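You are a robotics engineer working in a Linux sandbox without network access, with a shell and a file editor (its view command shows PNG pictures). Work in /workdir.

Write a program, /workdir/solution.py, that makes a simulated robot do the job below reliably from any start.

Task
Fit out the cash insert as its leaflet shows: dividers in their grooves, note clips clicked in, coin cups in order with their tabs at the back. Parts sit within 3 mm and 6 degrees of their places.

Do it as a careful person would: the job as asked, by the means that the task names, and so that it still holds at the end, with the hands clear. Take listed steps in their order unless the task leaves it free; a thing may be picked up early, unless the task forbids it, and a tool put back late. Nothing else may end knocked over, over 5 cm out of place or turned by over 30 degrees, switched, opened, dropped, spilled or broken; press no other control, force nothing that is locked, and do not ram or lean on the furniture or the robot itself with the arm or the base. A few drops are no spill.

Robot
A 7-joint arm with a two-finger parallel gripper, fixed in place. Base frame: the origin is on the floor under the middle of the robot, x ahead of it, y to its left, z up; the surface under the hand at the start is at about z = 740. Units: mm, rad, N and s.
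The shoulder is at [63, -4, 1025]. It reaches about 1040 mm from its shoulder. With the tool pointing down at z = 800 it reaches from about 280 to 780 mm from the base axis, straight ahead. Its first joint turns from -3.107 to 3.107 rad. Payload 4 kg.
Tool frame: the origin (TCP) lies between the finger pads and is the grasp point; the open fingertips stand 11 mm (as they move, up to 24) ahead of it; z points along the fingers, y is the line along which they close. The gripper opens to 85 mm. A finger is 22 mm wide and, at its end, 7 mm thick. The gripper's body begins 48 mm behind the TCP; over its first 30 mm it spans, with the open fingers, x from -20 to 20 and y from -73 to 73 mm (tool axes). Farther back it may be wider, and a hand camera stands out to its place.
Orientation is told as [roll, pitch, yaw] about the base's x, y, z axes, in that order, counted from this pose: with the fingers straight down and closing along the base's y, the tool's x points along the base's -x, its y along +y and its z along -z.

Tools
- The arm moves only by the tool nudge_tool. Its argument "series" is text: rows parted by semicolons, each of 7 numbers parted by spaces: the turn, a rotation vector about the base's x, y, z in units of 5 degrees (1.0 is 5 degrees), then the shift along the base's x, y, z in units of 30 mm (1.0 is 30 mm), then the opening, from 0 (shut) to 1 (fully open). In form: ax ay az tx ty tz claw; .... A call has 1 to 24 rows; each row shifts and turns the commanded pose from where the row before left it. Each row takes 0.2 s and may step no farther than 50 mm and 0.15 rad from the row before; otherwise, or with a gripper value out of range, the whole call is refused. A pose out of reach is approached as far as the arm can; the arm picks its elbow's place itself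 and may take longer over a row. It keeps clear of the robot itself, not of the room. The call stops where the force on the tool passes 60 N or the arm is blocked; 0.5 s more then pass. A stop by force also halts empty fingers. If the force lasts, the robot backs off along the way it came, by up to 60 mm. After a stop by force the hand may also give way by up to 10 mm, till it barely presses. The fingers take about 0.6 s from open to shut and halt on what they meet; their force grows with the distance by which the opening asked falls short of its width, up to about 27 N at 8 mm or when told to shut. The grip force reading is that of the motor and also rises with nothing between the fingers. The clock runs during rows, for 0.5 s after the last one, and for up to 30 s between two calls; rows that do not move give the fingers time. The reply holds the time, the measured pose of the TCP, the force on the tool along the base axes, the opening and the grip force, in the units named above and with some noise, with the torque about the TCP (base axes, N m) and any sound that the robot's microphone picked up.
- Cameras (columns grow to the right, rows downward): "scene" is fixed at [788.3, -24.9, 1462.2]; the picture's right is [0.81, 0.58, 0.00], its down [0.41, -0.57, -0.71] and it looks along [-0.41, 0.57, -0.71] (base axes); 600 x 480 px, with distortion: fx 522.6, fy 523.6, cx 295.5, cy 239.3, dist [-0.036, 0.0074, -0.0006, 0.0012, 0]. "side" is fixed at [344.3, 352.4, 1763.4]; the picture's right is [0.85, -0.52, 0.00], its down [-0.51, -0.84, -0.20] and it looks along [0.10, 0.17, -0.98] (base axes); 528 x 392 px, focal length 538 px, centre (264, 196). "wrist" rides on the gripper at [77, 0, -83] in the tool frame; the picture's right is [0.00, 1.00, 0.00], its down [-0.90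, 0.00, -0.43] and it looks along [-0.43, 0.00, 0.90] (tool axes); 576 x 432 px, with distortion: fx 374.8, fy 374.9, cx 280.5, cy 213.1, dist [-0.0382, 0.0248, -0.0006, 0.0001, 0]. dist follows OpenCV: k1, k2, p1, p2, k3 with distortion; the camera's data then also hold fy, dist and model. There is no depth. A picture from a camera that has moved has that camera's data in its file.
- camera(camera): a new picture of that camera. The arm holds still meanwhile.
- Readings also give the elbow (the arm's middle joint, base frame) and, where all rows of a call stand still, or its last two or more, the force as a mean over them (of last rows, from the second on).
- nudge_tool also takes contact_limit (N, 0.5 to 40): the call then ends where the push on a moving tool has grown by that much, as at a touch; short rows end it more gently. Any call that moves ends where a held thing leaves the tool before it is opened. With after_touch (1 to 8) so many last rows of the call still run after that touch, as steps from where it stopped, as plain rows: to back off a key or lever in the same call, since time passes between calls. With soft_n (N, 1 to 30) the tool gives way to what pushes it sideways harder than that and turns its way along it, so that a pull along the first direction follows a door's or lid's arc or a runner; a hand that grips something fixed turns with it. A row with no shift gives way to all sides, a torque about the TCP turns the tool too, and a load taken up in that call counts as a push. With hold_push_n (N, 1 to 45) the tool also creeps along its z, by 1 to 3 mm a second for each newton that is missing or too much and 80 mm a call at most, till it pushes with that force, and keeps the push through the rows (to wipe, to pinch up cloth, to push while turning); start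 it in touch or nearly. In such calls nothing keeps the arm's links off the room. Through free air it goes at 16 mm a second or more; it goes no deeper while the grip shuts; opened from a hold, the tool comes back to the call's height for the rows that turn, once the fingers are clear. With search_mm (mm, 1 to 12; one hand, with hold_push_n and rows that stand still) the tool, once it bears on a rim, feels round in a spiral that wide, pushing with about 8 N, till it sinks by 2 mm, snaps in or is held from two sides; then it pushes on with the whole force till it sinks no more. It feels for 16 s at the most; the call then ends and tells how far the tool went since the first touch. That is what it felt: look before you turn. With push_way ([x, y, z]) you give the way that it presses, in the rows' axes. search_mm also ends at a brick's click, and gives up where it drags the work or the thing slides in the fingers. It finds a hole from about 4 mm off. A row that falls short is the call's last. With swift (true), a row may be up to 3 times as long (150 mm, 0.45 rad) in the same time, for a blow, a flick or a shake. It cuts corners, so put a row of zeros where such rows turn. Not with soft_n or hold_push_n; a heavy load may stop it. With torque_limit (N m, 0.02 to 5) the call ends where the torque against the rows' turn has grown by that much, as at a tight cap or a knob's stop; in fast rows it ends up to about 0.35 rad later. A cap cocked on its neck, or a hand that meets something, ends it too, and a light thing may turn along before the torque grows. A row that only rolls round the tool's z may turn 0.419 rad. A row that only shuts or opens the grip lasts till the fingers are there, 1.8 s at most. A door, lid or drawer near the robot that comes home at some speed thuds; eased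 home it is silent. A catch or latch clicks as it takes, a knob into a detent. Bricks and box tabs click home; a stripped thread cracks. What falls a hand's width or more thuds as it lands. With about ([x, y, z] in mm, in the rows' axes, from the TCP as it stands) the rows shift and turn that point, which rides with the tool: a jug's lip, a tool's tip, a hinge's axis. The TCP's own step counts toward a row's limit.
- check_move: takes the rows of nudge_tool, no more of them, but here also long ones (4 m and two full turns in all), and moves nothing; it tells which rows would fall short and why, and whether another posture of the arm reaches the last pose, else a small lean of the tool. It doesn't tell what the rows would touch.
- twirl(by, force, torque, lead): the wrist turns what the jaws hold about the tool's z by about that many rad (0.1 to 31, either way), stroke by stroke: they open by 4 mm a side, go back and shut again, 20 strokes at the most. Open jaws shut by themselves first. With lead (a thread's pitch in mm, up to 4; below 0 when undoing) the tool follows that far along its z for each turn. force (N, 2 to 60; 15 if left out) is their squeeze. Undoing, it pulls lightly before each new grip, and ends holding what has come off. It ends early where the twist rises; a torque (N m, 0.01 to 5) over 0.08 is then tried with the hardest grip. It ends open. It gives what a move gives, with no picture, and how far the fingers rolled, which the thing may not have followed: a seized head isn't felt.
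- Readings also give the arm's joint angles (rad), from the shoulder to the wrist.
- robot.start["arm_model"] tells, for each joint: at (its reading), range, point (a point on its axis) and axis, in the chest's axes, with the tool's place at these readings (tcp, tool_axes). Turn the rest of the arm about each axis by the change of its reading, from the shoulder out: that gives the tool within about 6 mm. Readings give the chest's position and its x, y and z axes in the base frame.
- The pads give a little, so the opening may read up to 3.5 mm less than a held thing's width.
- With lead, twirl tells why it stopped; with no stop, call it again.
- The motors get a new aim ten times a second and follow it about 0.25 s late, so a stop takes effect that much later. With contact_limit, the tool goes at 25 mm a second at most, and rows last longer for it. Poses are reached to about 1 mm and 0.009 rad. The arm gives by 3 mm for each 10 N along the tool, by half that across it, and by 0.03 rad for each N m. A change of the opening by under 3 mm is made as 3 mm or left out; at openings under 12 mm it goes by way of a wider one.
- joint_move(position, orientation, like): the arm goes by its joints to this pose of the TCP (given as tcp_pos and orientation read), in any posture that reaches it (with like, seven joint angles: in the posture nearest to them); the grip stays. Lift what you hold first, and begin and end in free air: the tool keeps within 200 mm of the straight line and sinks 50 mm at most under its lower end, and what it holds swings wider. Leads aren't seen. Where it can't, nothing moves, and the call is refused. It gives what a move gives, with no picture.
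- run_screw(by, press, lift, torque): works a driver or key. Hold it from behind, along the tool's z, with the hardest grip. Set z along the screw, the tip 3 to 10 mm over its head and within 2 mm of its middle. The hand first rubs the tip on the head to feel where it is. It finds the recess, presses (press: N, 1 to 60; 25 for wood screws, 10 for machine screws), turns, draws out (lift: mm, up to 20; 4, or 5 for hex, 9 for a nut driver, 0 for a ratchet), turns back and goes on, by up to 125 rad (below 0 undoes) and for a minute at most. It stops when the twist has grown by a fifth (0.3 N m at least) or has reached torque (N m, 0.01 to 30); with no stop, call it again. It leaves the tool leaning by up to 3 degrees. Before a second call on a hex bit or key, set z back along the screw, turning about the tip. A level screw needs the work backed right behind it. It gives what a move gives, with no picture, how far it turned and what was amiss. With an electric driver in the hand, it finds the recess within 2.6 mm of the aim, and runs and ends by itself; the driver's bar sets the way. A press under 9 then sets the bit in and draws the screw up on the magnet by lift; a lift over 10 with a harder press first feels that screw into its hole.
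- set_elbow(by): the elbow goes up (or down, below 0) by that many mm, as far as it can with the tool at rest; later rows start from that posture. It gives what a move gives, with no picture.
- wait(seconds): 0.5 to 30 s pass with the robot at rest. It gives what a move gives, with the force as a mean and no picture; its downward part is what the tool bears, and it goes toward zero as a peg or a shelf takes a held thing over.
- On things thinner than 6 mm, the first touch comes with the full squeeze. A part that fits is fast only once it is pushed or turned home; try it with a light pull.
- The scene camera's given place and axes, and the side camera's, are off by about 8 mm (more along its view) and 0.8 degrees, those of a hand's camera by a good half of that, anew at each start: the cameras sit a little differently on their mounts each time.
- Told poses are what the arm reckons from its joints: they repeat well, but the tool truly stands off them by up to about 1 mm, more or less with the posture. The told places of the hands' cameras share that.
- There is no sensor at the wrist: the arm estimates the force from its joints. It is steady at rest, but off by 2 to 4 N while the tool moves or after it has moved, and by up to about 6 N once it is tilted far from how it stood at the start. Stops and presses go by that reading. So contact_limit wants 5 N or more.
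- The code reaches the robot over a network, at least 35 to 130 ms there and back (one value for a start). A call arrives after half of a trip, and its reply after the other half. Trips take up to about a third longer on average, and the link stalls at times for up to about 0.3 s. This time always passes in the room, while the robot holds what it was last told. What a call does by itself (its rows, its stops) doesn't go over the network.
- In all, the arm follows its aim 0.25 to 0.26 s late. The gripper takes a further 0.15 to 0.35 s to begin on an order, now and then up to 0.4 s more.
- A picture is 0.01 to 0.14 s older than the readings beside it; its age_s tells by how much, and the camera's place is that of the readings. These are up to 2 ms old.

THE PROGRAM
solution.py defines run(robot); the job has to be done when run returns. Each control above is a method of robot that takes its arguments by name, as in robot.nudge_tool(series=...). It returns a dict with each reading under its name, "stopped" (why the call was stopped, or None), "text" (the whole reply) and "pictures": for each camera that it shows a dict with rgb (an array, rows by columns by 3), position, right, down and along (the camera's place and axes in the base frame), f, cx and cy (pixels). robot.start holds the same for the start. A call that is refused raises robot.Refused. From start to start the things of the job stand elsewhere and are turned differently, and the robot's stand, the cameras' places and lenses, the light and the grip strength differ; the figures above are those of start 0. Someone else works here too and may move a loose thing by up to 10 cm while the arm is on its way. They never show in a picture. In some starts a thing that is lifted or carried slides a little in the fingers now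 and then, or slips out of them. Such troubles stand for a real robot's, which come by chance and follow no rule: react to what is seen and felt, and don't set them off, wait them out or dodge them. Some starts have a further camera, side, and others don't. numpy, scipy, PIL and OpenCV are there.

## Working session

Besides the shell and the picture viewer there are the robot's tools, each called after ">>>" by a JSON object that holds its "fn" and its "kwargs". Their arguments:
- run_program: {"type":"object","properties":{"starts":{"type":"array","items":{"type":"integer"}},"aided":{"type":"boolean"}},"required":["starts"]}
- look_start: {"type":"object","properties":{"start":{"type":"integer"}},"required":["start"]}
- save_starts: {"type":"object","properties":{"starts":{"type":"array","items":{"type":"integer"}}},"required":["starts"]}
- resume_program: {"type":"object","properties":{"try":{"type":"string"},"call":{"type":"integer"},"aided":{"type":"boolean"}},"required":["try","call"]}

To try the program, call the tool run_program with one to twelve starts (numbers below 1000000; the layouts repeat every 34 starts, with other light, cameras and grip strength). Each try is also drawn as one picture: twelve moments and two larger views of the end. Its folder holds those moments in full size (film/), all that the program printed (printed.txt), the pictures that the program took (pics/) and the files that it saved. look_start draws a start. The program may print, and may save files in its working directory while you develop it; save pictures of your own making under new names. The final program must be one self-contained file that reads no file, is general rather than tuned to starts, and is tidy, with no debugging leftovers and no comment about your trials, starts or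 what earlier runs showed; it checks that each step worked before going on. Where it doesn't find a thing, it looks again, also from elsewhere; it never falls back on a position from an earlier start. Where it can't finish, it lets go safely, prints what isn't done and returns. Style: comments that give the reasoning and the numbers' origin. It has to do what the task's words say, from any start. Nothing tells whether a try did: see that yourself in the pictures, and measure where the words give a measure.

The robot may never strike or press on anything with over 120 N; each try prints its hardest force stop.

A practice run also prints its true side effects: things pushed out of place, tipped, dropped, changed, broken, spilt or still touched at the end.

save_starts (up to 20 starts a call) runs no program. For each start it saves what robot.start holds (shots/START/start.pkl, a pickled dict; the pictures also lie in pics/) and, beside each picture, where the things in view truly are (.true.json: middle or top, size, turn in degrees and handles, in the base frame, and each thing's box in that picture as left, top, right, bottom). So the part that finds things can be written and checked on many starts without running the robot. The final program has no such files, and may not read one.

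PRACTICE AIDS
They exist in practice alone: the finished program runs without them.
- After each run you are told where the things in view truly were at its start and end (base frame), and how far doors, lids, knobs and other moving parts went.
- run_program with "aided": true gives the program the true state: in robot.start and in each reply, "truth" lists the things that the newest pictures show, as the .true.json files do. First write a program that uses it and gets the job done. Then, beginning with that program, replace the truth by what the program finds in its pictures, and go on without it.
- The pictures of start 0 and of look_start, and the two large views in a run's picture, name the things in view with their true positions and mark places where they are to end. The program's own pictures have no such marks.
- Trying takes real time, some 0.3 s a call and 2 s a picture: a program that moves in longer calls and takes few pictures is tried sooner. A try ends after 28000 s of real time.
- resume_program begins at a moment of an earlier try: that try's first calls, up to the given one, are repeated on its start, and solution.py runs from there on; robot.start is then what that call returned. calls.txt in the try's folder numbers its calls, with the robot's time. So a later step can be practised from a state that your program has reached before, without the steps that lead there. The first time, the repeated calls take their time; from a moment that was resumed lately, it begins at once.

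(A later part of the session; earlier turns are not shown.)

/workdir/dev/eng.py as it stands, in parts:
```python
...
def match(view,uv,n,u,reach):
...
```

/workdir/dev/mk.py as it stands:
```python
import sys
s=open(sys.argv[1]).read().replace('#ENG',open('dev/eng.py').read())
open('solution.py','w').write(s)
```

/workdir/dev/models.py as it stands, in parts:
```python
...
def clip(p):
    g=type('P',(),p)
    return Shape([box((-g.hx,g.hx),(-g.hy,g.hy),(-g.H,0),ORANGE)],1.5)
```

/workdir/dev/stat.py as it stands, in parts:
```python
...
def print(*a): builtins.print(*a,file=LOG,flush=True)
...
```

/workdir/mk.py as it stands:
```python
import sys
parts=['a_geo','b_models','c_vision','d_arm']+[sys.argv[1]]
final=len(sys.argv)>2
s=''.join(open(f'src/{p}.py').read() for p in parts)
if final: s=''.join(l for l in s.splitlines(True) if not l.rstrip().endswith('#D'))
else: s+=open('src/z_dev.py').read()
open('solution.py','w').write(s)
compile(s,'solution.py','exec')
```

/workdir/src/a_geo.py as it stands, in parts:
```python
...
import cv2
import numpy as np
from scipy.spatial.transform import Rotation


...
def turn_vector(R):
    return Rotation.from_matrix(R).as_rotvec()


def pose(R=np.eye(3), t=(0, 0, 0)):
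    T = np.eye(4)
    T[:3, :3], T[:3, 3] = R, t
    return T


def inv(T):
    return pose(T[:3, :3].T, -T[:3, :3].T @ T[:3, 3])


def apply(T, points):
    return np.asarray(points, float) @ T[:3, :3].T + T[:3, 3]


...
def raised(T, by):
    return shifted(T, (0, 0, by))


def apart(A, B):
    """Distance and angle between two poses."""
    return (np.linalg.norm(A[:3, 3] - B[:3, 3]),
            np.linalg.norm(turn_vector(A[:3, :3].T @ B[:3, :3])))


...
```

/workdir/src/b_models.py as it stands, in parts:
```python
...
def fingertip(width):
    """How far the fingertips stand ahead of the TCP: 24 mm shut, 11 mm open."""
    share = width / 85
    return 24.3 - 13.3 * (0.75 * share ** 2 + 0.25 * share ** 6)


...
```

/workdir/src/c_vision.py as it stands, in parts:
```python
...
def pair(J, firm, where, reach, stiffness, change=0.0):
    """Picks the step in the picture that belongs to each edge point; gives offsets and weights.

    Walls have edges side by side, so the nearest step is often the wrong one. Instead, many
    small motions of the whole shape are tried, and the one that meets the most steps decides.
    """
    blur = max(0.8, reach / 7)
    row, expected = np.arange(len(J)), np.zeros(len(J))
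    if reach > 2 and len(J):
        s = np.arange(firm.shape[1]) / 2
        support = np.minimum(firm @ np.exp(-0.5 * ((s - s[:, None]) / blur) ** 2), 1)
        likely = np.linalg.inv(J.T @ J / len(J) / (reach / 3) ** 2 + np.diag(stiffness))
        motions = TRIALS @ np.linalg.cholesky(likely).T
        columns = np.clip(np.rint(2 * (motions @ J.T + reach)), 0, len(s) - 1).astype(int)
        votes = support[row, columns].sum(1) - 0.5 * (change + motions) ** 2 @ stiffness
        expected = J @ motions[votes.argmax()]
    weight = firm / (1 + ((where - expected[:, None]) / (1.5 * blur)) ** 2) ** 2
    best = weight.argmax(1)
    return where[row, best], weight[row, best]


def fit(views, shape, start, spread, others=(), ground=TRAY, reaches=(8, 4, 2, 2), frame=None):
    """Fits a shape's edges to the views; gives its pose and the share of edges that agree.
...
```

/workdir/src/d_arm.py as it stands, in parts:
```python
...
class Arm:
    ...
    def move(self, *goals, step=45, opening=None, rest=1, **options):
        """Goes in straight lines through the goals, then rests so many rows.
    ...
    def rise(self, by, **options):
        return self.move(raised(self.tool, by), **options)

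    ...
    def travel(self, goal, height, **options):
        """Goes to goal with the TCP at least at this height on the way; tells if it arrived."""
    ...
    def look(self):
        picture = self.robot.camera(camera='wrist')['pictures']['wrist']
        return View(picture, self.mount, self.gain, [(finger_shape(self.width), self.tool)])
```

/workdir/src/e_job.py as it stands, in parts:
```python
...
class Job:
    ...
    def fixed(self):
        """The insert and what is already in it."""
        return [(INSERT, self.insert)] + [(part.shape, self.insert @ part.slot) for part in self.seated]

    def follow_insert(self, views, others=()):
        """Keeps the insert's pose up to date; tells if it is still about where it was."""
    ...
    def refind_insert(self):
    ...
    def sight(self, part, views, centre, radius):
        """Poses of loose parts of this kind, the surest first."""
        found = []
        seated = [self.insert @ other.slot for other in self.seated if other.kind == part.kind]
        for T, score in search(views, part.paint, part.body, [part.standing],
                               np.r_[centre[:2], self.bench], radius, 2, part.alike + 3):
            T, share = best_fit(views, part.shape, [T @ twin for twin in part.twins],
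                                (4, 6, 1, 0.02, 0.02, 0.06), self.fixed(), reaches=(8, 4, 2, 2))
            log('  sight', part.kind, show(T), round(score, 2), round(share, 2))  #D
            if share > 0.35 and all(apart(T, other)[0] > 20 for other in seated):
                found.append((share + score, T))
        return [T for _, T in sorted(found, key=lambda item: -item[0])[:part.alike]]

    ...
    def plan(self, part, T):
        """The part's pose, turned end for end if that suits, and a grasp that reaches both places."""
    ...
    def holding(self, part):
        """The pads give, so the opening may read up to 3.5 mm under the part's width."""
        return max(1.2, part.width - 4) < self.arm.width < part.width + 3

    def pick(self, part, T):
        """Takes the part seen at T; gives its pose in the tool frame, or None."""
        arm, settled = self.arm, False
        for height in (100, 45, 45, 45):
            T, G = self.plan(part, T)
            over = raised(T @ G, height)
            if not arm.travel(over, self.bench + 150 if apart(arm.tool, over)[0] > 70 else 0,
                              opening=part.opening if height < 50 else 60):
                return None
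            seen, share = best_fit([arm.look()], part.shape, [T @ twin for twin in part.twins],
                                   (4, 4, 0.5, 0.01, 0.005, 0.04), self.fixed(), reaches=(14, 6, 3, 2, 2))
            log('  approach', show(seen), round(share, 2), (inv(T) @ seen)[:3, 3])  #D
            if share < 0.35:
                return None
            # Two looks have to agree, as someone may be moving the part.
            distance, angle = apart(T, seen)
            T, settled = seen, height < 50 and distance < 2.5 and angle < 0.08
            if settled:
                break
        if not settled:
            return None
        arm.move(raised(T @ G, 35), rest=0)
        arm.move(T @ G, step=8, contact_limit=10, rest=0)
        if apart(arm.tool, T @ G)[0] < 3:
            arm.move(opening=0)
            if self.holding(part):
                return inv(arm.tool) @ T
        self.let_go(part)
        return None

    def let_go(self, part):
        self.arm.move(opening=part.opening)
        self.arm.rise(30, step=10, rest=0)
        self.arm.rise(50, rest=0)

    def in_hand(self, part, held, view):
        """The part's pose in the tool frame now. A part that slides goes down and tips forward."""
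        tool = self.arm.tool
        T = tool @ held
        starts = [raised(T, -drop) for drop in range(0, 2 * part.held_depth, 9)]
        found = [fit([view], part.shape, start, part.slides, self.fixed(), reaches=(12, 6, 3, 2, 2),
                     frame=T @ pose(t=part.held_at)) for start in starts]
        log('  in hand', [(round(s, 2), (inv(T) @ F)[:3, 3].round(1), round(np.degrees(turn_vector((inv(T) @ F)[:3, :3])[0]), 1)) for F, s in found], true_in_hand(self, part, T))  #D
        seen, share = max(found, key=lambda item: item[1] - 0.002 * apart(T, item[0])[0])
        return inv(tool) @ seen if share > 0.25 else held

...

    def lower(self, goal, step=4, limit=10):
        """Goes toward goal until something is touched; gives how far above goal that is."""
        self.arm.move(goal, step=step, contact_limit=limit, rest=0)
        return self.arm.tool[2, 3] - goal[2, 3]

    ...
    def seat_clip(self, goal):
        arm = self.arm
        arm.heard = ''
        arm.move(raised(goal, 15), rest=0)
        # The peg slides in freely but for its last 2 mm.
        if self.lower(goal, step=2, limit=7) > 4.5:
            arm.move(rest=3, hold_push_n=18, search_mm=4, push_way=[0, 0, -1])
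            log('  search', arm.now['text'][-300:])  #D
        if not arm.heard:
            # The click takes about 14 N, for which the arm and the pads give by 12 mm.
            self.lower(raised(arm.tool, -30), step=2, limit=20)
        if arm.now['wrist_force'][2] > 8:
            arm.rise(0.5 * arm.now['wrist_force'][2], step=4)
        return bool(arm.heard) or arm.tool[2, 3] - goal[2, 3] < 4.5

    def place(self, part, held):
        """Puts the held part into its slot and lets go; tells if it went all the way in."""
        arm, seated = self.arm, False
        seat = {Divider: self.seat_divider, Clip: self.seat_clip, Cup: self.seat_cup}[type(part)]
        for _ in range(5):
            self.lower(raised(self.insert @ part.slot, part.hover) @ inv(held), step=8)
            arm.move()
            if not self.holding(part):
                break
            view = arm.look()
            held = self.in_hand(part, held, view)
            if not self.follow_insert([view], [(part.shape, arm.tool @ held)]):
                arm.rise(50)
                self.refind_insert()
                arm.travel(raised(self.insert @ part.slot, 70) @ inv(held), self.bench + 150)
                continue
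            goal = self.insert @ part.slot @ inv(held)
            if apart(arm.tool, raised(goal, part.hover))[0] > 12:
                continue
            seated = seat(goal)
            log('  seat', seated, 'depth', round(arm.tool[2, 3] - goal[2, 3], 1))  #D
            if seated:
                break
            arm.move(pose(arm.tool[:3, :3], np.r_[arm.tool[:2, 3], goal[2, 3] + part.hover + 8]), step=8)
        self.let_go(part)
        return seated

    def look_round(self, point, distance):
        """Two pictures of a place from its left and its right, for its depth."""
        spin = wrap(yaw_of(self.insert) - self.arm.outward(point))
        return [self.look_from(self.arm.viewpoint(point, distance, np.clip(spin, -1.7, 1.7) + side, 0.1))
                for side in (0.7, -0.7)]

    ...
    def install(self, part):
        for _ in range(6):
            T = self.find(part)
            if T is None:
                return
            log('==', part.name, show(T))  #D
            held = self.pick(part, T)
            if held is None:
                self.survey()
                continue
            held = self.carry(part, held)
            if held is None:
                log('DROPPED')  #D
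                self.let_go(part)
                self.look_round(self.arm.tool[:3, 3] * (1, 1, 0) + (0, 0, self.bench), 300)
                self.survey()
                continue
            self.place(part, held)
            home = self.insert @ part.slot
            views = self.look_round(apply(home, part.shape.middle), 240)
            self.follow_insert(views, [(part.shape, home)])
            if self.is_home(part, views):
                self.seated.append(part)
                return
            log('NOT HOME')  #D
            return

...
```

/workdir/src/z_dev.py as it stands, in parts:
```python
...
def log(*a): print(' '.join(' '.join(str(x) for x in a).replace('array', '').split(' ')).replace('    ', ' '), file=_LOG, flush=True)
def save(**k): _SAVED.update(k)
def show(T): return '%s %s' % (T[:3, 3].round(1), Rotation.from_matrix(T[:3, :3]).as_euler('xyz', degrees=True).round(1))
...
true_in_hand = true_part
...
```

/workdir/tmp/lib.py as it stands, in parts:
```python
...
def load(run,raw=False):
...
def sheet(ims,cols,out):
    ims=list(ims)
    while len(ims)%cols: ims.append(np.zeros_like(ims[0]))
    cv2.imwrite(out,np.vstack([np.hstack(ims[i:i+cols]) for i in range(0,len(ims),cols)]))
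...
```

```bash
cd /workdir; grep -A4 "#135 " runs/012_start0/log.txt | cut -c1-200;  grep -A3 "#137 " runs/012_start0/log.txt | cut -c1-200; tail -32 runs/012_start0/log.txt | grep "#" | cut -c1-200; cat > tmp/v1.py <<'E'
exec(open('tmp/lib.py').read())
V,sv,rec=load(sys.argv[1]); K=list(V)
print(K[:30],K[-6:])
ims=[np.clip(V[K[int(k)]].image,0,255).astype(np.uint8)[...,::-1] for k in sys.argv[2:]]
sheet(ims,3,'tmp/a.png')
E
python3 tmp/v1.py 012_start0 14 15 16 -4 -3 -2
```

```text
   #135 t188 [464.5, 630.2, 816.8] F [-0.5, -1.4, 1.6] w 23.9 26.6 {'contact_limit': 7} stopped in row 7: the force on the tool changed by as much as was asked; the commanded pose now lies on the row'
   #136 t192 [464.4, 630.0, 810.6] F [-0.4, -0.6, 1.8] w 23.9 26.9 {'hold_push_n': 18, 'search_mm': 4, 'push_way': [0, 0, -1]} stopped in row 3: it sank and bears again, or is held from two sides; the
  search the tool's z of: [2.967, -3.665]
the tool went since the first touch: [0.2, -0.2, -6.5]
chest position: [-0.0, 0.2, 1024.9]
   #137 t194 [464.9, 630.4, 810.4] F [-0.9, -0.7, 2.9] w 23.9 26.7 {'contact_limit': 20} stopped in row 10: the force on the tool changed by as much as was asked; the commanded pose now lies on the ro
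  seat True depth 2.8
   #138 t196 [464.9, 630.3, 809.2] F [-0.1, 0.6, 0.0] w 28.0 0.1   
   #139 t197 [465.0, 630.5, 839.6] F [-1.0, 0.3, -0.4] w 28.0 0.1   
   #317 t445 [442.7, 415.7, 845.1] F [-0.8, -0.4, 1.0] w 34.0 26.7   
   #318 t448 [442.4, 415.5, 803.9] F [-1.7, -1.8, 3.1] w 34.0 26.8 {'contact_limit': 10}  
   #319 t449 [442.0, 415.9, 802.4] F [-2.6, 0.7, -0.9] w 42.8 0.1   
   #320 t450 [443.2, 415.8, 833.2] F [1.2, -0.7, -0.8] w 42.8 0.0   
   #321 t451 [443.1, 415.4, 882.7] F [0.8, 0.0, -1.2] w 42.8 0.1   
   #322 t454 [422.9, 409.7, 906.1] F [-0.3, -2.2, -0.2] w 42.8 0.2   
   #323 pic
   #324 t457 [435.4, 397.9, 906.8] F [-0.4, 1.8, 0.8] w 42.8 0.0   
   #325 pic
   #326 t460 [406.3, 572.3, 1009.5] F [-0.2, -0.4, 0.5] w 42.8 0.0   
   #327 pic
   #328 t463 [461.9, 533.0, 1008.3] F [-1.1, 1.3, -0.2] w 42.8 0.0   
   #329 pic
[2, 4, 6, 8, 10, 12, 14, 16, 18, 24, 28, 39, 41, 43, 45, 51, 55, 66, 68, 70, 72, 78, 82, 93, 95, 97, 99, 105, 109, 117] [312, 316, 323, 325, 327, 329]
```

View /workdir/tmp/a.png

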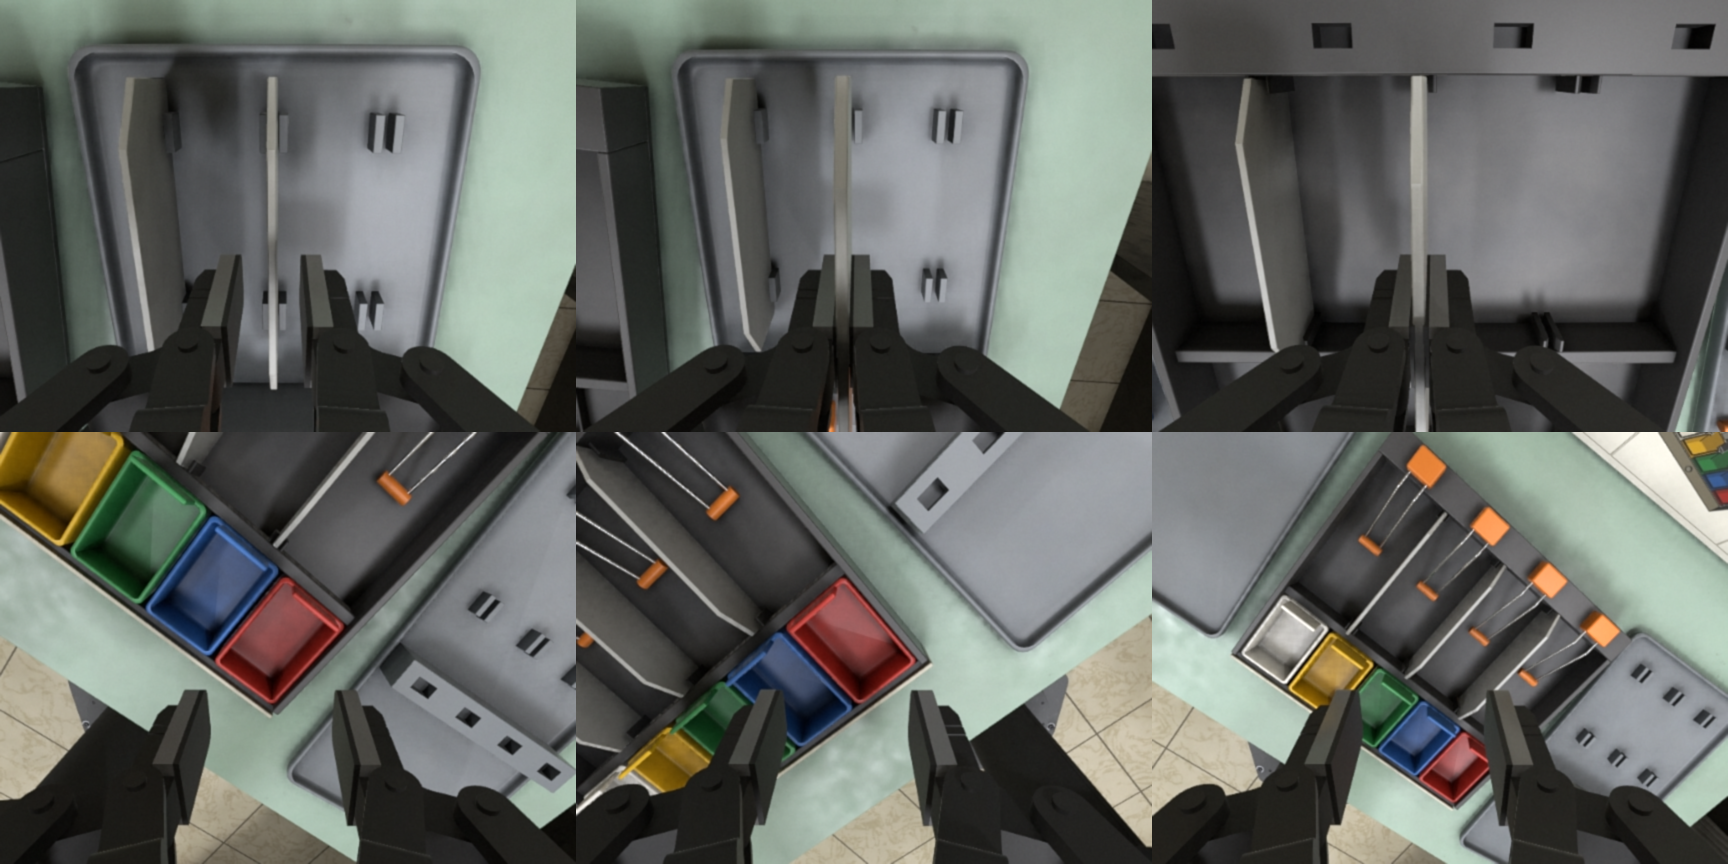

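```bash
cd /workdir; python3 - <<'E'
s=open('src/a_geo.py').read()
s=s.replace('''def inv(T):
    return pose(T[:3, :3].T, -T[:3, :3].T @ T[:3, 3])


''','').replace("import numpy as np\n","import numpy as np\nfrom numpy.linalg import inv\n")
open('src/a_geo.py','w').write(s)
s=open('src/c_vision.py').read()
s=s.replace("np.linalg.inv(","inv(")
open('src/c_vision.py','w').write(s)
s=open('src/e_job.py').read()
s=s.replace("(4, 6, 1, 0.02, 0.02, 0.06)","(4, 6, 0.1, 1e-3, 1e-3, 0.06)").replace("(4, 4, 0.5, 0.01, 0.005, 0.04)","(4, 4, 0.1, 2e-3, 1e-3, 0.04)")
a=s.index("    def in_hand"); b=s.index("    def lower")
s=s[:a]+'''    def in_hand(self, part, gripped, view):
        """The part's pose in the tool frame now. A part that slides goes down and tips forward."""
        tool = self.arm.tool
        T = tool @ gripped
        starts = [raised(T, -drop) for drop in range(0, 2 * part.held_depth, 9)]
        found = [fit([view], part.shape, start, part.slides, self.fixed(), reaches=(12, 6, 3, 2, 2),
                     frame=T @ pose(t=part.held_at)) for start in starts]
        log('  in hand', [(round(s, 2), (inv(T) @ F)[:3, 3].round(1), round(np.degrees(turn_vector((inv(T) @ F)[:3, :3])[0]), 1)) for F, s in found], true_in_hand(self, part, T))  #D
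        note('hand', part=part.name, T=T, fixed=[p.name for p in self.seated], insert=self.insert); self.robot.camera(camera='scene')  #D
        seen, share = max(found, key=lambda item: item[1] - 0.002 * apart(T, item[0])[0])
        return inv(tool) @ seen if share > 0.25 else gripped

    def carry(self, part, gripped):
        """Lifts the part and takes it over its slot; tells if it is still held."""
        arm = self.arm
        arm.rise(25, step=8, rest=0)
        # Nothing on the way stands higher than 58 mm; the rest is room for a slide.
        height = 58 + 2 * part.held_depth - part.shape.low[2]
        over = raised(self.insert @ part.slot, height - part.slot[2, 3]) @ inv(gripped)
        if self.holding(part):
            arm.move(raised(arm.tool, max(0, over[2, 3] - arm.tool[2, 3])), step=20, rest=0)
        if self.holding(part):
            arm.travel(over, over[2, 3], step=35)
        return self.holding(part)

'''+s[b:]
a=s.index("    def place"); b=s.index("    def look_round")
s=s[:a]+'''    def press(self, part, force):
        """Presses a clip's head with the shut fingertips, as a thumb would."""
        arm, home = self.arm, self.insert @ part.slot
        R = (home @ self.plan(part, home)[1])[:3, :3]
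        # The leaning tips touch with their lower edge, which goes onto the head's middle.
        edge = (-11 * np.sign(R[2, 0]), 0, fingertip(0))
        touch = pose(R, apply(home, (0, 1, part.shape.high[2])) - R @ edge)
        arm.travel(raised(touch, 30), self.bench + 130, opening=0)
        if self.lower(raised(touch, 6), step=8) < 3:
            self.lower(raised(touch, -30), step=2, limit=force)
        arm.rise(60, step=20, opening=0)

    def place(self, part, gripped):
        """Puts the held part into its slot, or as far in as it goes; gives where it is let go."""
        arm, held = self.arm, gripped
        seat = {Divider: self.seat_divider, Clip: self.seat_clip, Cup: self.seat_cup}[type(part)]
        for _ in range(6):
            view = arm.look()
            held = self.in_hand(part, gripped, view)
            if not self.follow_insert([view], [(part.shape, arm.tool @ held)]):
                arm.rise(50)
                self.refind_insert()
                arm.travel(raised(self.insert @ part.slot, 80) @ inv(held), self.bench + 150)
                continue
            goal = self.insert @ part.slot @ inv(held)
            if apart(arm.tool, raised(goal, part.hover))[0] > 12:
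                self.lower(raised(goal, part.hover), step=8)
                arm.move()
            elif seat(goal):
                log('  seated, depth', round(arm.tool[2, 3] - goal[2, 3], 1))  #D
                break
            else:
                log('  BLOCKED, depth', round(arm.tool[2, 3] - goal[2, 3], 1))  #D
                arm.rise(goal[2, 3] + part.hover + 8 - arm.tool[2, 3], step=8)
            if not self.holding(part):
                break
        T = arm.tool @ held
        self.let_go(part)
        return T

'''+s[b:]
s=s.replace('''            held = self.carry(part, held)
            if held is None:
''','''            if not self.carry(part, held):
''')
s=s.replace('''            self.place(part, held)
''','''            self.arm.heard = ''
            self.place(part, held)
            for force in (22, 30):
                if isinstance(part, Clip) and not self.arm.heard:
                    log('  PRESS')  #D
                    self.press(part, force)
''').replace('''        arm.heard = ''
        arm.move(raised(goal, 15)''','''        arm.move(raised(goal, 15)''').replace("            log('  search', arm.now['text'][-300:])  #D\n","            log('  SEARCH', arm.now.get('the tool went since the first touch'))  #D\n")
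open('src/e_job.py','w').write(s)
s=open('src/z_dev.py').read()
s=s.replace("def save(**k)","def note(tag, **k): _SAVED.setdefault(tag, []).append(dict(k, n=len(_REC) - 1))\ndef save(**k)")
open('src/z_dev.py','w').write(s)
E
cat > tmp/sum.py <<'E'
import sys,re,glob,pickle,numpy as np
for d in sorted(glob.glob(f'runs/{sys.argv[1]}_start*'),key=lambda d:int(d.split('start')[1])):
    L=open(d+'/log.txt').read().splitlines(); cur=''; ev=[]
    for l in L:
        if l.startswith('=='): cur=l[3:].split(' [')[0].replace('coin ','').replace('note ','')
        m=re.match(r' *([A-Z]{4,}.*|fell short|joint_move ref|Traceback)',l)
        if m: ev.append(f'{cur}: {m.group(1)[:50]}')
    rec,sv=pickle.load(open(d+'/log.pkl','rb'))
    tr=[r[2]['truth'] for r in rec if r[2] and 'truth' in r[2]]
    end=[t for t in tr[-1] if t['name'] in ('note divider','note clip','coin cup')] if tr else []
    bad=[(t['name'],t['centre'],t['tilt']) for t in end if t['centre'][2]!=(774 if 'clip' in t['name'] else 771) or t['tilt']>1]
    print(d.split('_')[1],len(end),'BAD' if bad else 'ok',bad or '',open(d+'/printed.txt').read().strip()[-60:],'|','; '.join(ev))
E
python3 mk.py e_job
```

```text
(no output)
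```

>>> {"fn": "run_program", "kwargs": {"starts": [1,2,10,16,22,28], "aided": true}}

```text
start 1: the program ran to its end; ended at 480 s after 354 calls; force stops 0; side effects: none; picture: runs/013_start1/film.png
truly, at the start (base frame, mm): spare cash insert middle [305.0, 511.0, 760.0], turned -42.0 degrees; note divider middle [562.0, 449.0, 769.0], turned -47.0 degrees; note divider middle [595.0, 414.0, 769.0], turned -47.0 degrees; note divider middle [628.0, 379.0, 769.0], turned -47.0 degrees; coin cup middle [48.0, 679.0, 769.0], turned -40.0 degrees; coin cup middle [178.0, 836.0, 769.0], turned -40.0 degrees; coin cup middle [176.0, 708.0, 769.0], turned -40.0 degrees; coin cup middle [110.0, 628.0, 769.0], turned -40.0 degrees; coin cup middle [115.0, 759.0, 769.0], turned -40.0 degrees; note clip middle [448.0, 359.0, 770.0], turned -47.0 degrees; note clip middle [475.0, 330.0, 770.0], turned -47.0 degrees; note clip middle [502.0, 301.0, 770.0], turned -47.0 degrees; note clip middle [529.0, 271.0, 770.0], turned -47.0 degrees; narrow parts tray middle [536.0, 360.0, 759.0], turned -47.0 degrees
truly, at the end (base frame, mm): spare cash insert middle [305.0, 510.0, 760.0], turned -42.0 degrees; note divider middle [376.0, 489.0, 771.0], turned -42.0 degrees; note divider middle [277.0, 578.0, 771.0], turned -42.0 degrees; note divider middle [326.0, 533.0, 771.0], turned -42.0 degrees; coin cup middle [171.0, 521.0, 771.0], turned -43.0 degrees; coin cup middle [212.0, 485.0, 771.0], turned -42.0 degrees; coin cup middle [251.0, 450.0, 771.0], turned -43.0 degrees; coin cup middle [291.0, 414.0, 771.0], turned -42.0 degrees; coin cup middle [331.0, 379.0, 782.0], turned -42.0 degrees; note clip middle [381.0, 545.0, 774.0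], turned -42.0 degrees; note clip middle [430.0, 502.0, 774.0], turned -43.0 degrees; note clip middle [332.0, 590.0, 774.0], turned -42.0 degrees; note clip middle [282.0, 634.0, 774.0], turned -42.0 degrees; narrow parts tray middle [537.0, 360.0, 759.0], turned -47.0 degrees; cash insert leaflet middle [589.0, 746.0, 873.0], turned -40.0 degrees; narrow parts tray middle [145.0, 734.0, 746.0], turned -40.0 degrees
Not in place: red coin cup

start 2: the program ran to its end; ended at 489 s after 351 calls; force stops 0; side effects: none; picture: runs/013_start2/film.png
truly, at the start (base frame, mm): spare cash insert middle [402.0, 460.0, 760.0], turned -44.0 degrees; note divider middle [604.0, 363.0, 769.0], turned -41.0 degrees; note divider middle [640.0, 332.0, 769.0], turned -41.0 degrees; note divider middle [676.0, 300.0, 769.0], turned -41.0 degrees; coin cup middle [115.0, 586.0, 769.0], turned -45.0 degrees; coin cup middle [258.0, 732.0, 769.0], turned -45.0 degrees; coin cup middle [245.0, 604.0, 769.0], turned -45.0 degrees; coin cup middle [172.0, 530.0, 769.0], turned -45.0 degrees; coin cup middle [188.0, 661.0, 769.0], turned -45.0 degrees; note clip middle [498.0, 262.0, 770.0], turned -42.0 degrees; note clip middle [528.0, 236.0, 770.0], turned -41.0 degrees; note clip middle [558.0, 209.0, 770.0], turned -41.0 degrees; note clip middle [588.0, 183.0, 770.0], turned -41.0 degrees; drawer lock key middle [414.0, -240.0, 828.0], turned to 0.0 degrees (shut 0.0, open 90.0); coin middle [502.0, -264.0, 821.0], turned 81.0 degrees; minus key middle [628.0, -290.0, 927.0], slid to -0.0 (shut 0.0, open 3.0)
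truly, at the end (base frame, mm): spare cash insert middle [401.0, 458.0, 760.0], turned -44.0 degrees; note divider middle [422.0, 481.0, 771.0], turned -44.0 degrees; note divider middle [375.0, 527.0, 771.0], turned -44.0 degrees; note divider middle [471.0, 435.0, 771.0], turned -44.0 degrees; coin cup middle [268.0, 474.0, 771.0], turned -44.0 degrees; coin cup middle [305.0, 438.0, 771.0], turned -44.0 degrees; coin cup middle [344.0, 401.0, 771.0], turned -44.0 degrees; coin cup middle [382.0, 363.0, 771.0], turned -44.0 degrees; coin cup middle [420.0, 326.0, 771.0], turned -44.0 degrees; note clip middle [431.0, 536.0, 774.0], turned -44.0 degrees; note clip middle [478.0, 490.0, 774.0], turned -44.0 degrees; note clip middle [526.0, 444.0, 774.0], turned -45.0 degrees; note clip middle [383.0, 583.0, 774.0], turned -44.0 degrees; cash insert leaflet middle [549.0, 746.0, 873.0], turned -33.0 degrees; narrow parts tray middle [587.0, 272.0, 759.0], turned -42.0 degrees; narrow parts tray middle [217.0, 633.0, 746.0], turned -45.0 degrees
truly, parts that move: drawer lock key turns from 0 (shut) to 90 (open) degrees: 0 at the start, 0 to 0 on the way, 0 at the end; minus key slides from 0 (shut) to 3 (open) mm: -0 at the start, -0 to -0 on the way, -0 at the end
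Not in place: note clip 2, note clip 3, red coin cup

start 10: the program ran to its end; ended at 501 s after 355 calls; force stops 0; side effects: none; picture: runs/013_start10/film.png
truly, at the start (base frame, mm): spare cash insert middle [376.0, 447.0, 760.0], turned -47.0 degrees; note divider middle [642.0, 376.0, 769.0], turned -48.0 degrees; note divider middle [674.0, 340.0, 769.0], turned -48.0 degrees; note divider middle [706.0, 304.0, 769.0], turned -48.0 degrees; coin cup middle [93.0, 613.0, 769.0], turned -42.0 degrees; coin cup middle [230.0, 764.0, 769.0], turned -42.0 degrees; coin cup middle [223.0, 636.0, 769.0], turned -42.0 degrees; coin cup middle [153.0, 559.0, 769.0], turned -42.0 degrees; coin cup middle [163.0, 690.0, 769.0], turned -42.0 degrees; note clip middle [526.0, 288.0, 770.0], turned -48.0 degrees; note clip middle [552.0, 258.0, 770.0], turned -48.0 degrees; note clip middle [579.0, 228.0, 770.0], turned -48.0 degrees; note clip middle [606.0, 198.0, 770.0], turned -48.0 degrees; narrow parts tray middle [614.0, 287.0, 759.0], turned -48.0 degrees
truly, at the end (base frame, mm): spare cash insert middle [376.0, 447.0, 760.0], turned -47.0 degrees; note divider middle [443.0, 419.0, 771.0], turned -47.0 degrees; note divider middle [399.0, 468.0, 771.0], turned -47.0 degrees; note divider middle [353.0, 517.0, 771.0], turned -47.0 degrees; coin cup middle [245.0, 470.0, 771.0], turned -47.0 degrees; coin cup middle [279.0, 432.0, 771.0], turned -48.0 degrees; coin cup middle [316.0, 393.0, 771.0], turned -47.0 degrees; coin cup middle [352.0, 353.0, 771.0], turned -47.0 degrees; coin cup middle [387.0, 313.0, 771.0], turned -48.0 degrees; note clip middle [365.0, 572.0, 774.0], turned -47.0 degrees; note clip middle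 [500.0, 425.0, 774.0], turned -47.0 degrees; note clip middle [455.0, 474.0, 774.0], turned -47.0 degrees; note clip middle [410.0, 523.0, 774.0], turned -47.0 degrees; narrow parts tray middle [614.0, 287.0, 759.0], turned -48.0 degrees; cash insert leaflet middle [662.0, 669.0, 873.0], turned -43.0 degrees; narrow parts tray middle [193.0, 663.0, 746.0], turned -42.0 degrees
The insert is fitted out.

start 16: the program ran to its end; ended at 470 s after 336 calls; force stops 0; side effects: none; picture: runs/013_start16/film.png
truly, at the start (base frame, mm): spare cash insert middle [484.0, 402.0, 760.0], turned -144.0 degrees; note divider middle [672.0, 291.0, 769.0], turned -43.0 degrees; note divider middle [707.0, 258.0, 769.0], turned -43.0 degrees; note divider middle [742.0, 225.0, 769.0], turned -43.0 degrees; coin cup middle [190.0, 541.0, 769.0], turned -46.0 degrees; coin cup middle [337.0, 682.0, 769.0], turned -46.0 degrees; coin cup middle [321.0, 555.0, 769.0], turned -46.0 degrees; coin cup middle [246.0, 483.0, 769.0], turned -46.0 degrees; coin cup middle [265.0, 613.0, 769.0], turned -46.0 degrees; note clip middle [564.0, 192.0, 770.0], turned -43.0 degrees; note clip middle [594.0, 165.0, 770.0], turned -43.0 degrees; note clip middle [623.0, 138.0, 770.0], turned -43.0 degrees; note clip middle [652.0, 110.0, 770.0], turned -43.0 degrees; narrow parts tray middle [653.0, 199.0, 759.0], turned -43.0 degrees
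truly, at the end (base frame, mm): spare cash insert middle [484.0, 402.0, 760.0], turned -144.0 degrees; note divider middle [502.0, 375.0, 771.0], turned -144.0 degrees; note divider middle [556.0, 415.0, 771.0], turned -144.0 degrees; note divider middle [448.0, 337.0, 771.0], turned -144.0 degrees; coin cup middle [523.0, 531.0, 771.0], turned -145.0 degrees; coin cup middle [481.0, 499.0, 771.0], turned -144.0 degrees; coin cup middle [437.0, 468.0, 771.0], turned -144.0 degrees; coin cup middle [394.0, 436.0, 771.0], turned -144.0 degrees; coin cup middle [351.0, 405.0, 771.0], turned -145.0 degrees; note clip middle [610.0, 398.0, 774.0], turned -145.0 degrees; note clip middle [502.0, 320.0, 774.0], turned -144.0 degrees; note clip middle [448.0, 281.0, 774.0], turned -144.0 degrees; note clip middle [556.0, 359.0, 774.0], turned -144.0 degrees; narrow parts tray middle [649.0, 203.0, 759.0], turned -42.0 degrees; cash insert leaflet middle [718.0, 589.0, 873.0], turned -46.0 degrees; narrow parts tray middle [293.0, 584.0, 746.0], turned -46.0 degrees
Not in place: note clip 4

start 22: the program ran to its end; ended at 456 s after 345 calls; force stops 0; side effects: none; picture: runs/013_start22/film.png
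truly, at the start (base frame, mm): spare cash insert middle [414.0, 353.0, 760.0], turned 53.0 degrees; note divider middle [608.0, 235.0, 769.0], turned -41.0 degrees; note divider middle [644.0, 204.0, 769.0], turned -41.0 degrees; note divider middle [680.0, 172.0, 769.0], turned -41.0 degrees; coin cup middle [91.0, 441.0, 769.0], turned -44.0 degrees; coin cup middle [233.0, 587.0, 769.0], turned -44.0 degrees; coin cup middle [221.0, 460.0, 769.0], turned -44.0 degrees; coin cup middle [148.0, 385.0, 769.0], turned -44.0 degrees; coin cup middle [163.0, 516.0, 769.0], turned -44.0 degrees; note clip middle [504.0, 133.0, 770.0], turned -41.0 degrees; note clip middle [534.0, 107.0, 770.0], turned -41.0 degrees; note clip middle [564.0, 81.0, 770.0], turned -41.0 degrees; note clip middle [594.0, 54.0, 770.0], turned -41.0 degrees; narrow parts tray middle [592.0, 143.0, 759.0], turned -41.0 degrees; narrow parts tray middle [192.0, 488.0, 746.0], turned -44.0 degrees
truly, at the end (base frame, mm): spare cash insert middle [414.0, 352.0, 760.0], turned 53.0 degrees; note divider middle [429.0, 424.0, 771.0], turned 53.0 degrees; note divider middle [389.0, 371.0, 771.0], turned 53.0 degrees; note divider middle [348.0, 319.0, 771.0], turned 53.0 degrees; coin cup middle [415.0, 218.0, 771.0], turned 53.0 degrees; coin cup middle [448.0, 260.0, 771.0], turned 53.0 degrees; coin cup middle [479.0, 302.0, 771.0], turned 54.0 degrees; coin cup middle [510.0, 346.0, 771.0], turned 53.0 degrees; coin cup middle [542.0, 387.0, 771.0], turned 53.0 degrees; note clip middle [292.0, 319.0, 774.0], turned 53.0 degrees; note clip middle [413.0, 478.0, 774.0], turned 53.0 degrees; note clip middle [373.0, 425.0, 774.0], turned 53.0 degrees; note clip middle [333.0, 373.0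, 774.0], turned 54.0 degrees; cash insert leaflet middle [660.0, 557.0, 873.0], turned -44.0 degrees; narrow parts tray middle [192.0, 488.0, 746.0], turned -44.0 degrees; narrow parts tray middle [592.0, 144.0, 759.0], turned -41.0 degrees
Not in place: note clip 4, red coin cup

start 28: the program ran to its end; ended at 591 s after 447 calls; force stops 0; side effects: none; picture: runs/013_start28/film.png
truly, at the start (base frame, mm): spare cash insert middle [467.0, 537.0, 760.0], turned -50.0 degrees; note divider middle [648.0, 382.0, 769.0], turned -51.0 degrees; note divider middle [679.0, 345.0, 769.0], turned -51.0 degrees; note divider middle [709.0, 308.0, 769.0], turned -51.0 degrees; coin cup middle [113.0, 631.0, 769.0], turned -46.0 degrees; coin cup middle [260.0, 772.0, 769.0], turned -46.0 degrees; coin cup middle [243.0, 646.0, 769.0], turned -46.0 degrees; coin cup middle [168.0, 574.0, 769.0], turned -46.0 degrees; coin cup middle [188.0, 703.0, 769.0], turned -46.0 degrees; note clip middle [528.0, 299.0, 770.0], turned -51.0 degrees; note clip middle [554.0, 268.0, 770.0], turned -51.0 degrees; note clip middle [579.0, 237.0, 770.0], turned -51.0 degrees; note clip middle [604.0, 206.0, 770.0], turned -51.0 degrees; narrow parts tray middle [215.0, 674.0, 746.0], turned -46.0 degrees
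truly, at the end (base frame, mm): spare cash insert middle [467.0, 537.0, 760.0], turned -50.0 degrees; note divider middle [492.0, 557.0, 771.0], turned -50.0 degrees; note divider middle [450.0, 609.0, 771.0], turned -50.0 degrees; note divider middle [534.0, 506.0, 771.0], turned -50.0 degrees; coin cup middle [337.0, 567.0, 771.0], turned -50.0 degrees; coin cup middle [371.0, 526.0, 771.0], turned -50.0 degrees; coin cup middle [405.0, 486.0, 771.0], turned -51.0 degrees; coin cup middle [438.0, 444.0, 771.0], turned -51.0 degrees; coin cup middle [473.0, 403.0, 771.0], turned -51.0 degrees; note clip middle [547.0, 561.0, 774.0], turned -51.0 degrees; note clip middle [590.0, 509.0, 774.0], turned -50.0 degrees; note clip middle [505.0, 611.0, 774.0], turned -50.0 degrees; note clip middle [463.0, 663.0, 774.0], turned -50.0 degrees; cash insert leaflet middle [664.0, 722.0, 873.0], turned -41.0 degrees; narrow parts tray middle [617.0, 294.0, 759.0], turned -51.0 degrees; narrow parts tray middle [215.0, 674.0, 746.0], turned -46.0 degrees
Not in place: note clip 3
```

```bash
cd /workdir && ls && ls src runs && wc -l src/*.py && python3 tmp/sum.py 013
```

```text
dev
mk.py
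pics
runs
shots
solution.py
src
start0
tmp
runs:
002_start1
004_start0
005_start0
006_start0
007_start0
008_start0
009_start0
009_start1
009_start2
009_start3
009_start4
009_start5
010_start0
010_start1
010_start10
010_start2
010_start3
010_start5
010_start6
010_start7
010_start8
010_start9
011_start11
011_start16
011_start2
011_start20
011_start22
011_start26
011_start28
011_start32
011_start4
011_start6
012_start0
012_start6
013_start1
013_start10
013_start16
013_start2
013_start22
013_start28

src:
a_geo.py
b_models.py
c_vision.py
d_arm.py
e_find.txt
e_job.py
e_job0.py
z_dev.py
  143 src/a_geo.py
   78 src/b_models.py
  249 src/c_vision.py
  121 src/d_arm.py
  402 src/e_job.py
   76 src/e_job0.py
   44 src/z_dev.py
 1113 total
start1 12 BAD [('coin cup', [331.0, 379.0, 782.0], 21)] Not in place: red coin cup | clip 1: SEARCH [-1.1, -0.1, -7.7]; clip 2: SEARCH [-0.3, 0.2, 0.0]; clip 3: SEARCH [-0.2, 0.8, -8.1]; yellow cup: BLOCKED, depth 17.0; yellow cup: fell short
start2 12 ok  Not in place: note clip 2, note clip 3, red coin cup | clip 1: SEARCH [-0.7, -0.1, -7.6]; clip 2: SEARCH [-1.1, -0.4, -6.4]; clip 4: SEARCH [-0.7, -3.4, 0.1]
start10 12 ok  The insert is fitted out. | clip 1: SEARCH [-0.1, 1.3, -0.1]; clip 2: SEARCH [1.2, 0.6, -9.2]; clip 3: SEARCH [-0.6, 2.6, -8.1]; clip 4: SEARCH [-0.6, -0.9, -0.1]
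start16 12 ok  Not in place: note clip 4 | clip 1: SEARCH [0.9, -1.8, -9.2]; clip 2: SEARCH [-0.4, -0.9, -7.9]; clip 3: SEARCH [0.8, -1.6, -9.0]; clip 4: SEARCH [1.5, -1.2, -8.9]
start22 12 ok  Not in place: note clip 4, red coin cup | clip 1: SEARCH [-0.3, 0.1, -7.9]; clip 2: SEARCH [-0.9, -1.0, 0.0]; clip 3: SEARCH [-1.9, -0.8, -8.8]; clip 4: SEARCH [-1.3, 0.4, -9.0]; yellow cup: BLOCKED, depth 20.1; green cup: BLOCKED, depth 20.1
start28 12 ok  Not in place: note clip 3 | divider 1: BLOCKED, depth 4.8; divider 1: BLOCKED, depth 4.5; divider 1: BLOCKED, depth 4.3; divider 1: BLOCKED, depth 4.5; divider 1: BLOCKED, depth 4.2; clip 1: PRESS; clip 1: PRESS; clip 2: SEARCH [-0.4, -1.1, -1.5]; clip 3: SEARCH [-0.4, -0.1, -8.1]; clip 4: PRESS
```

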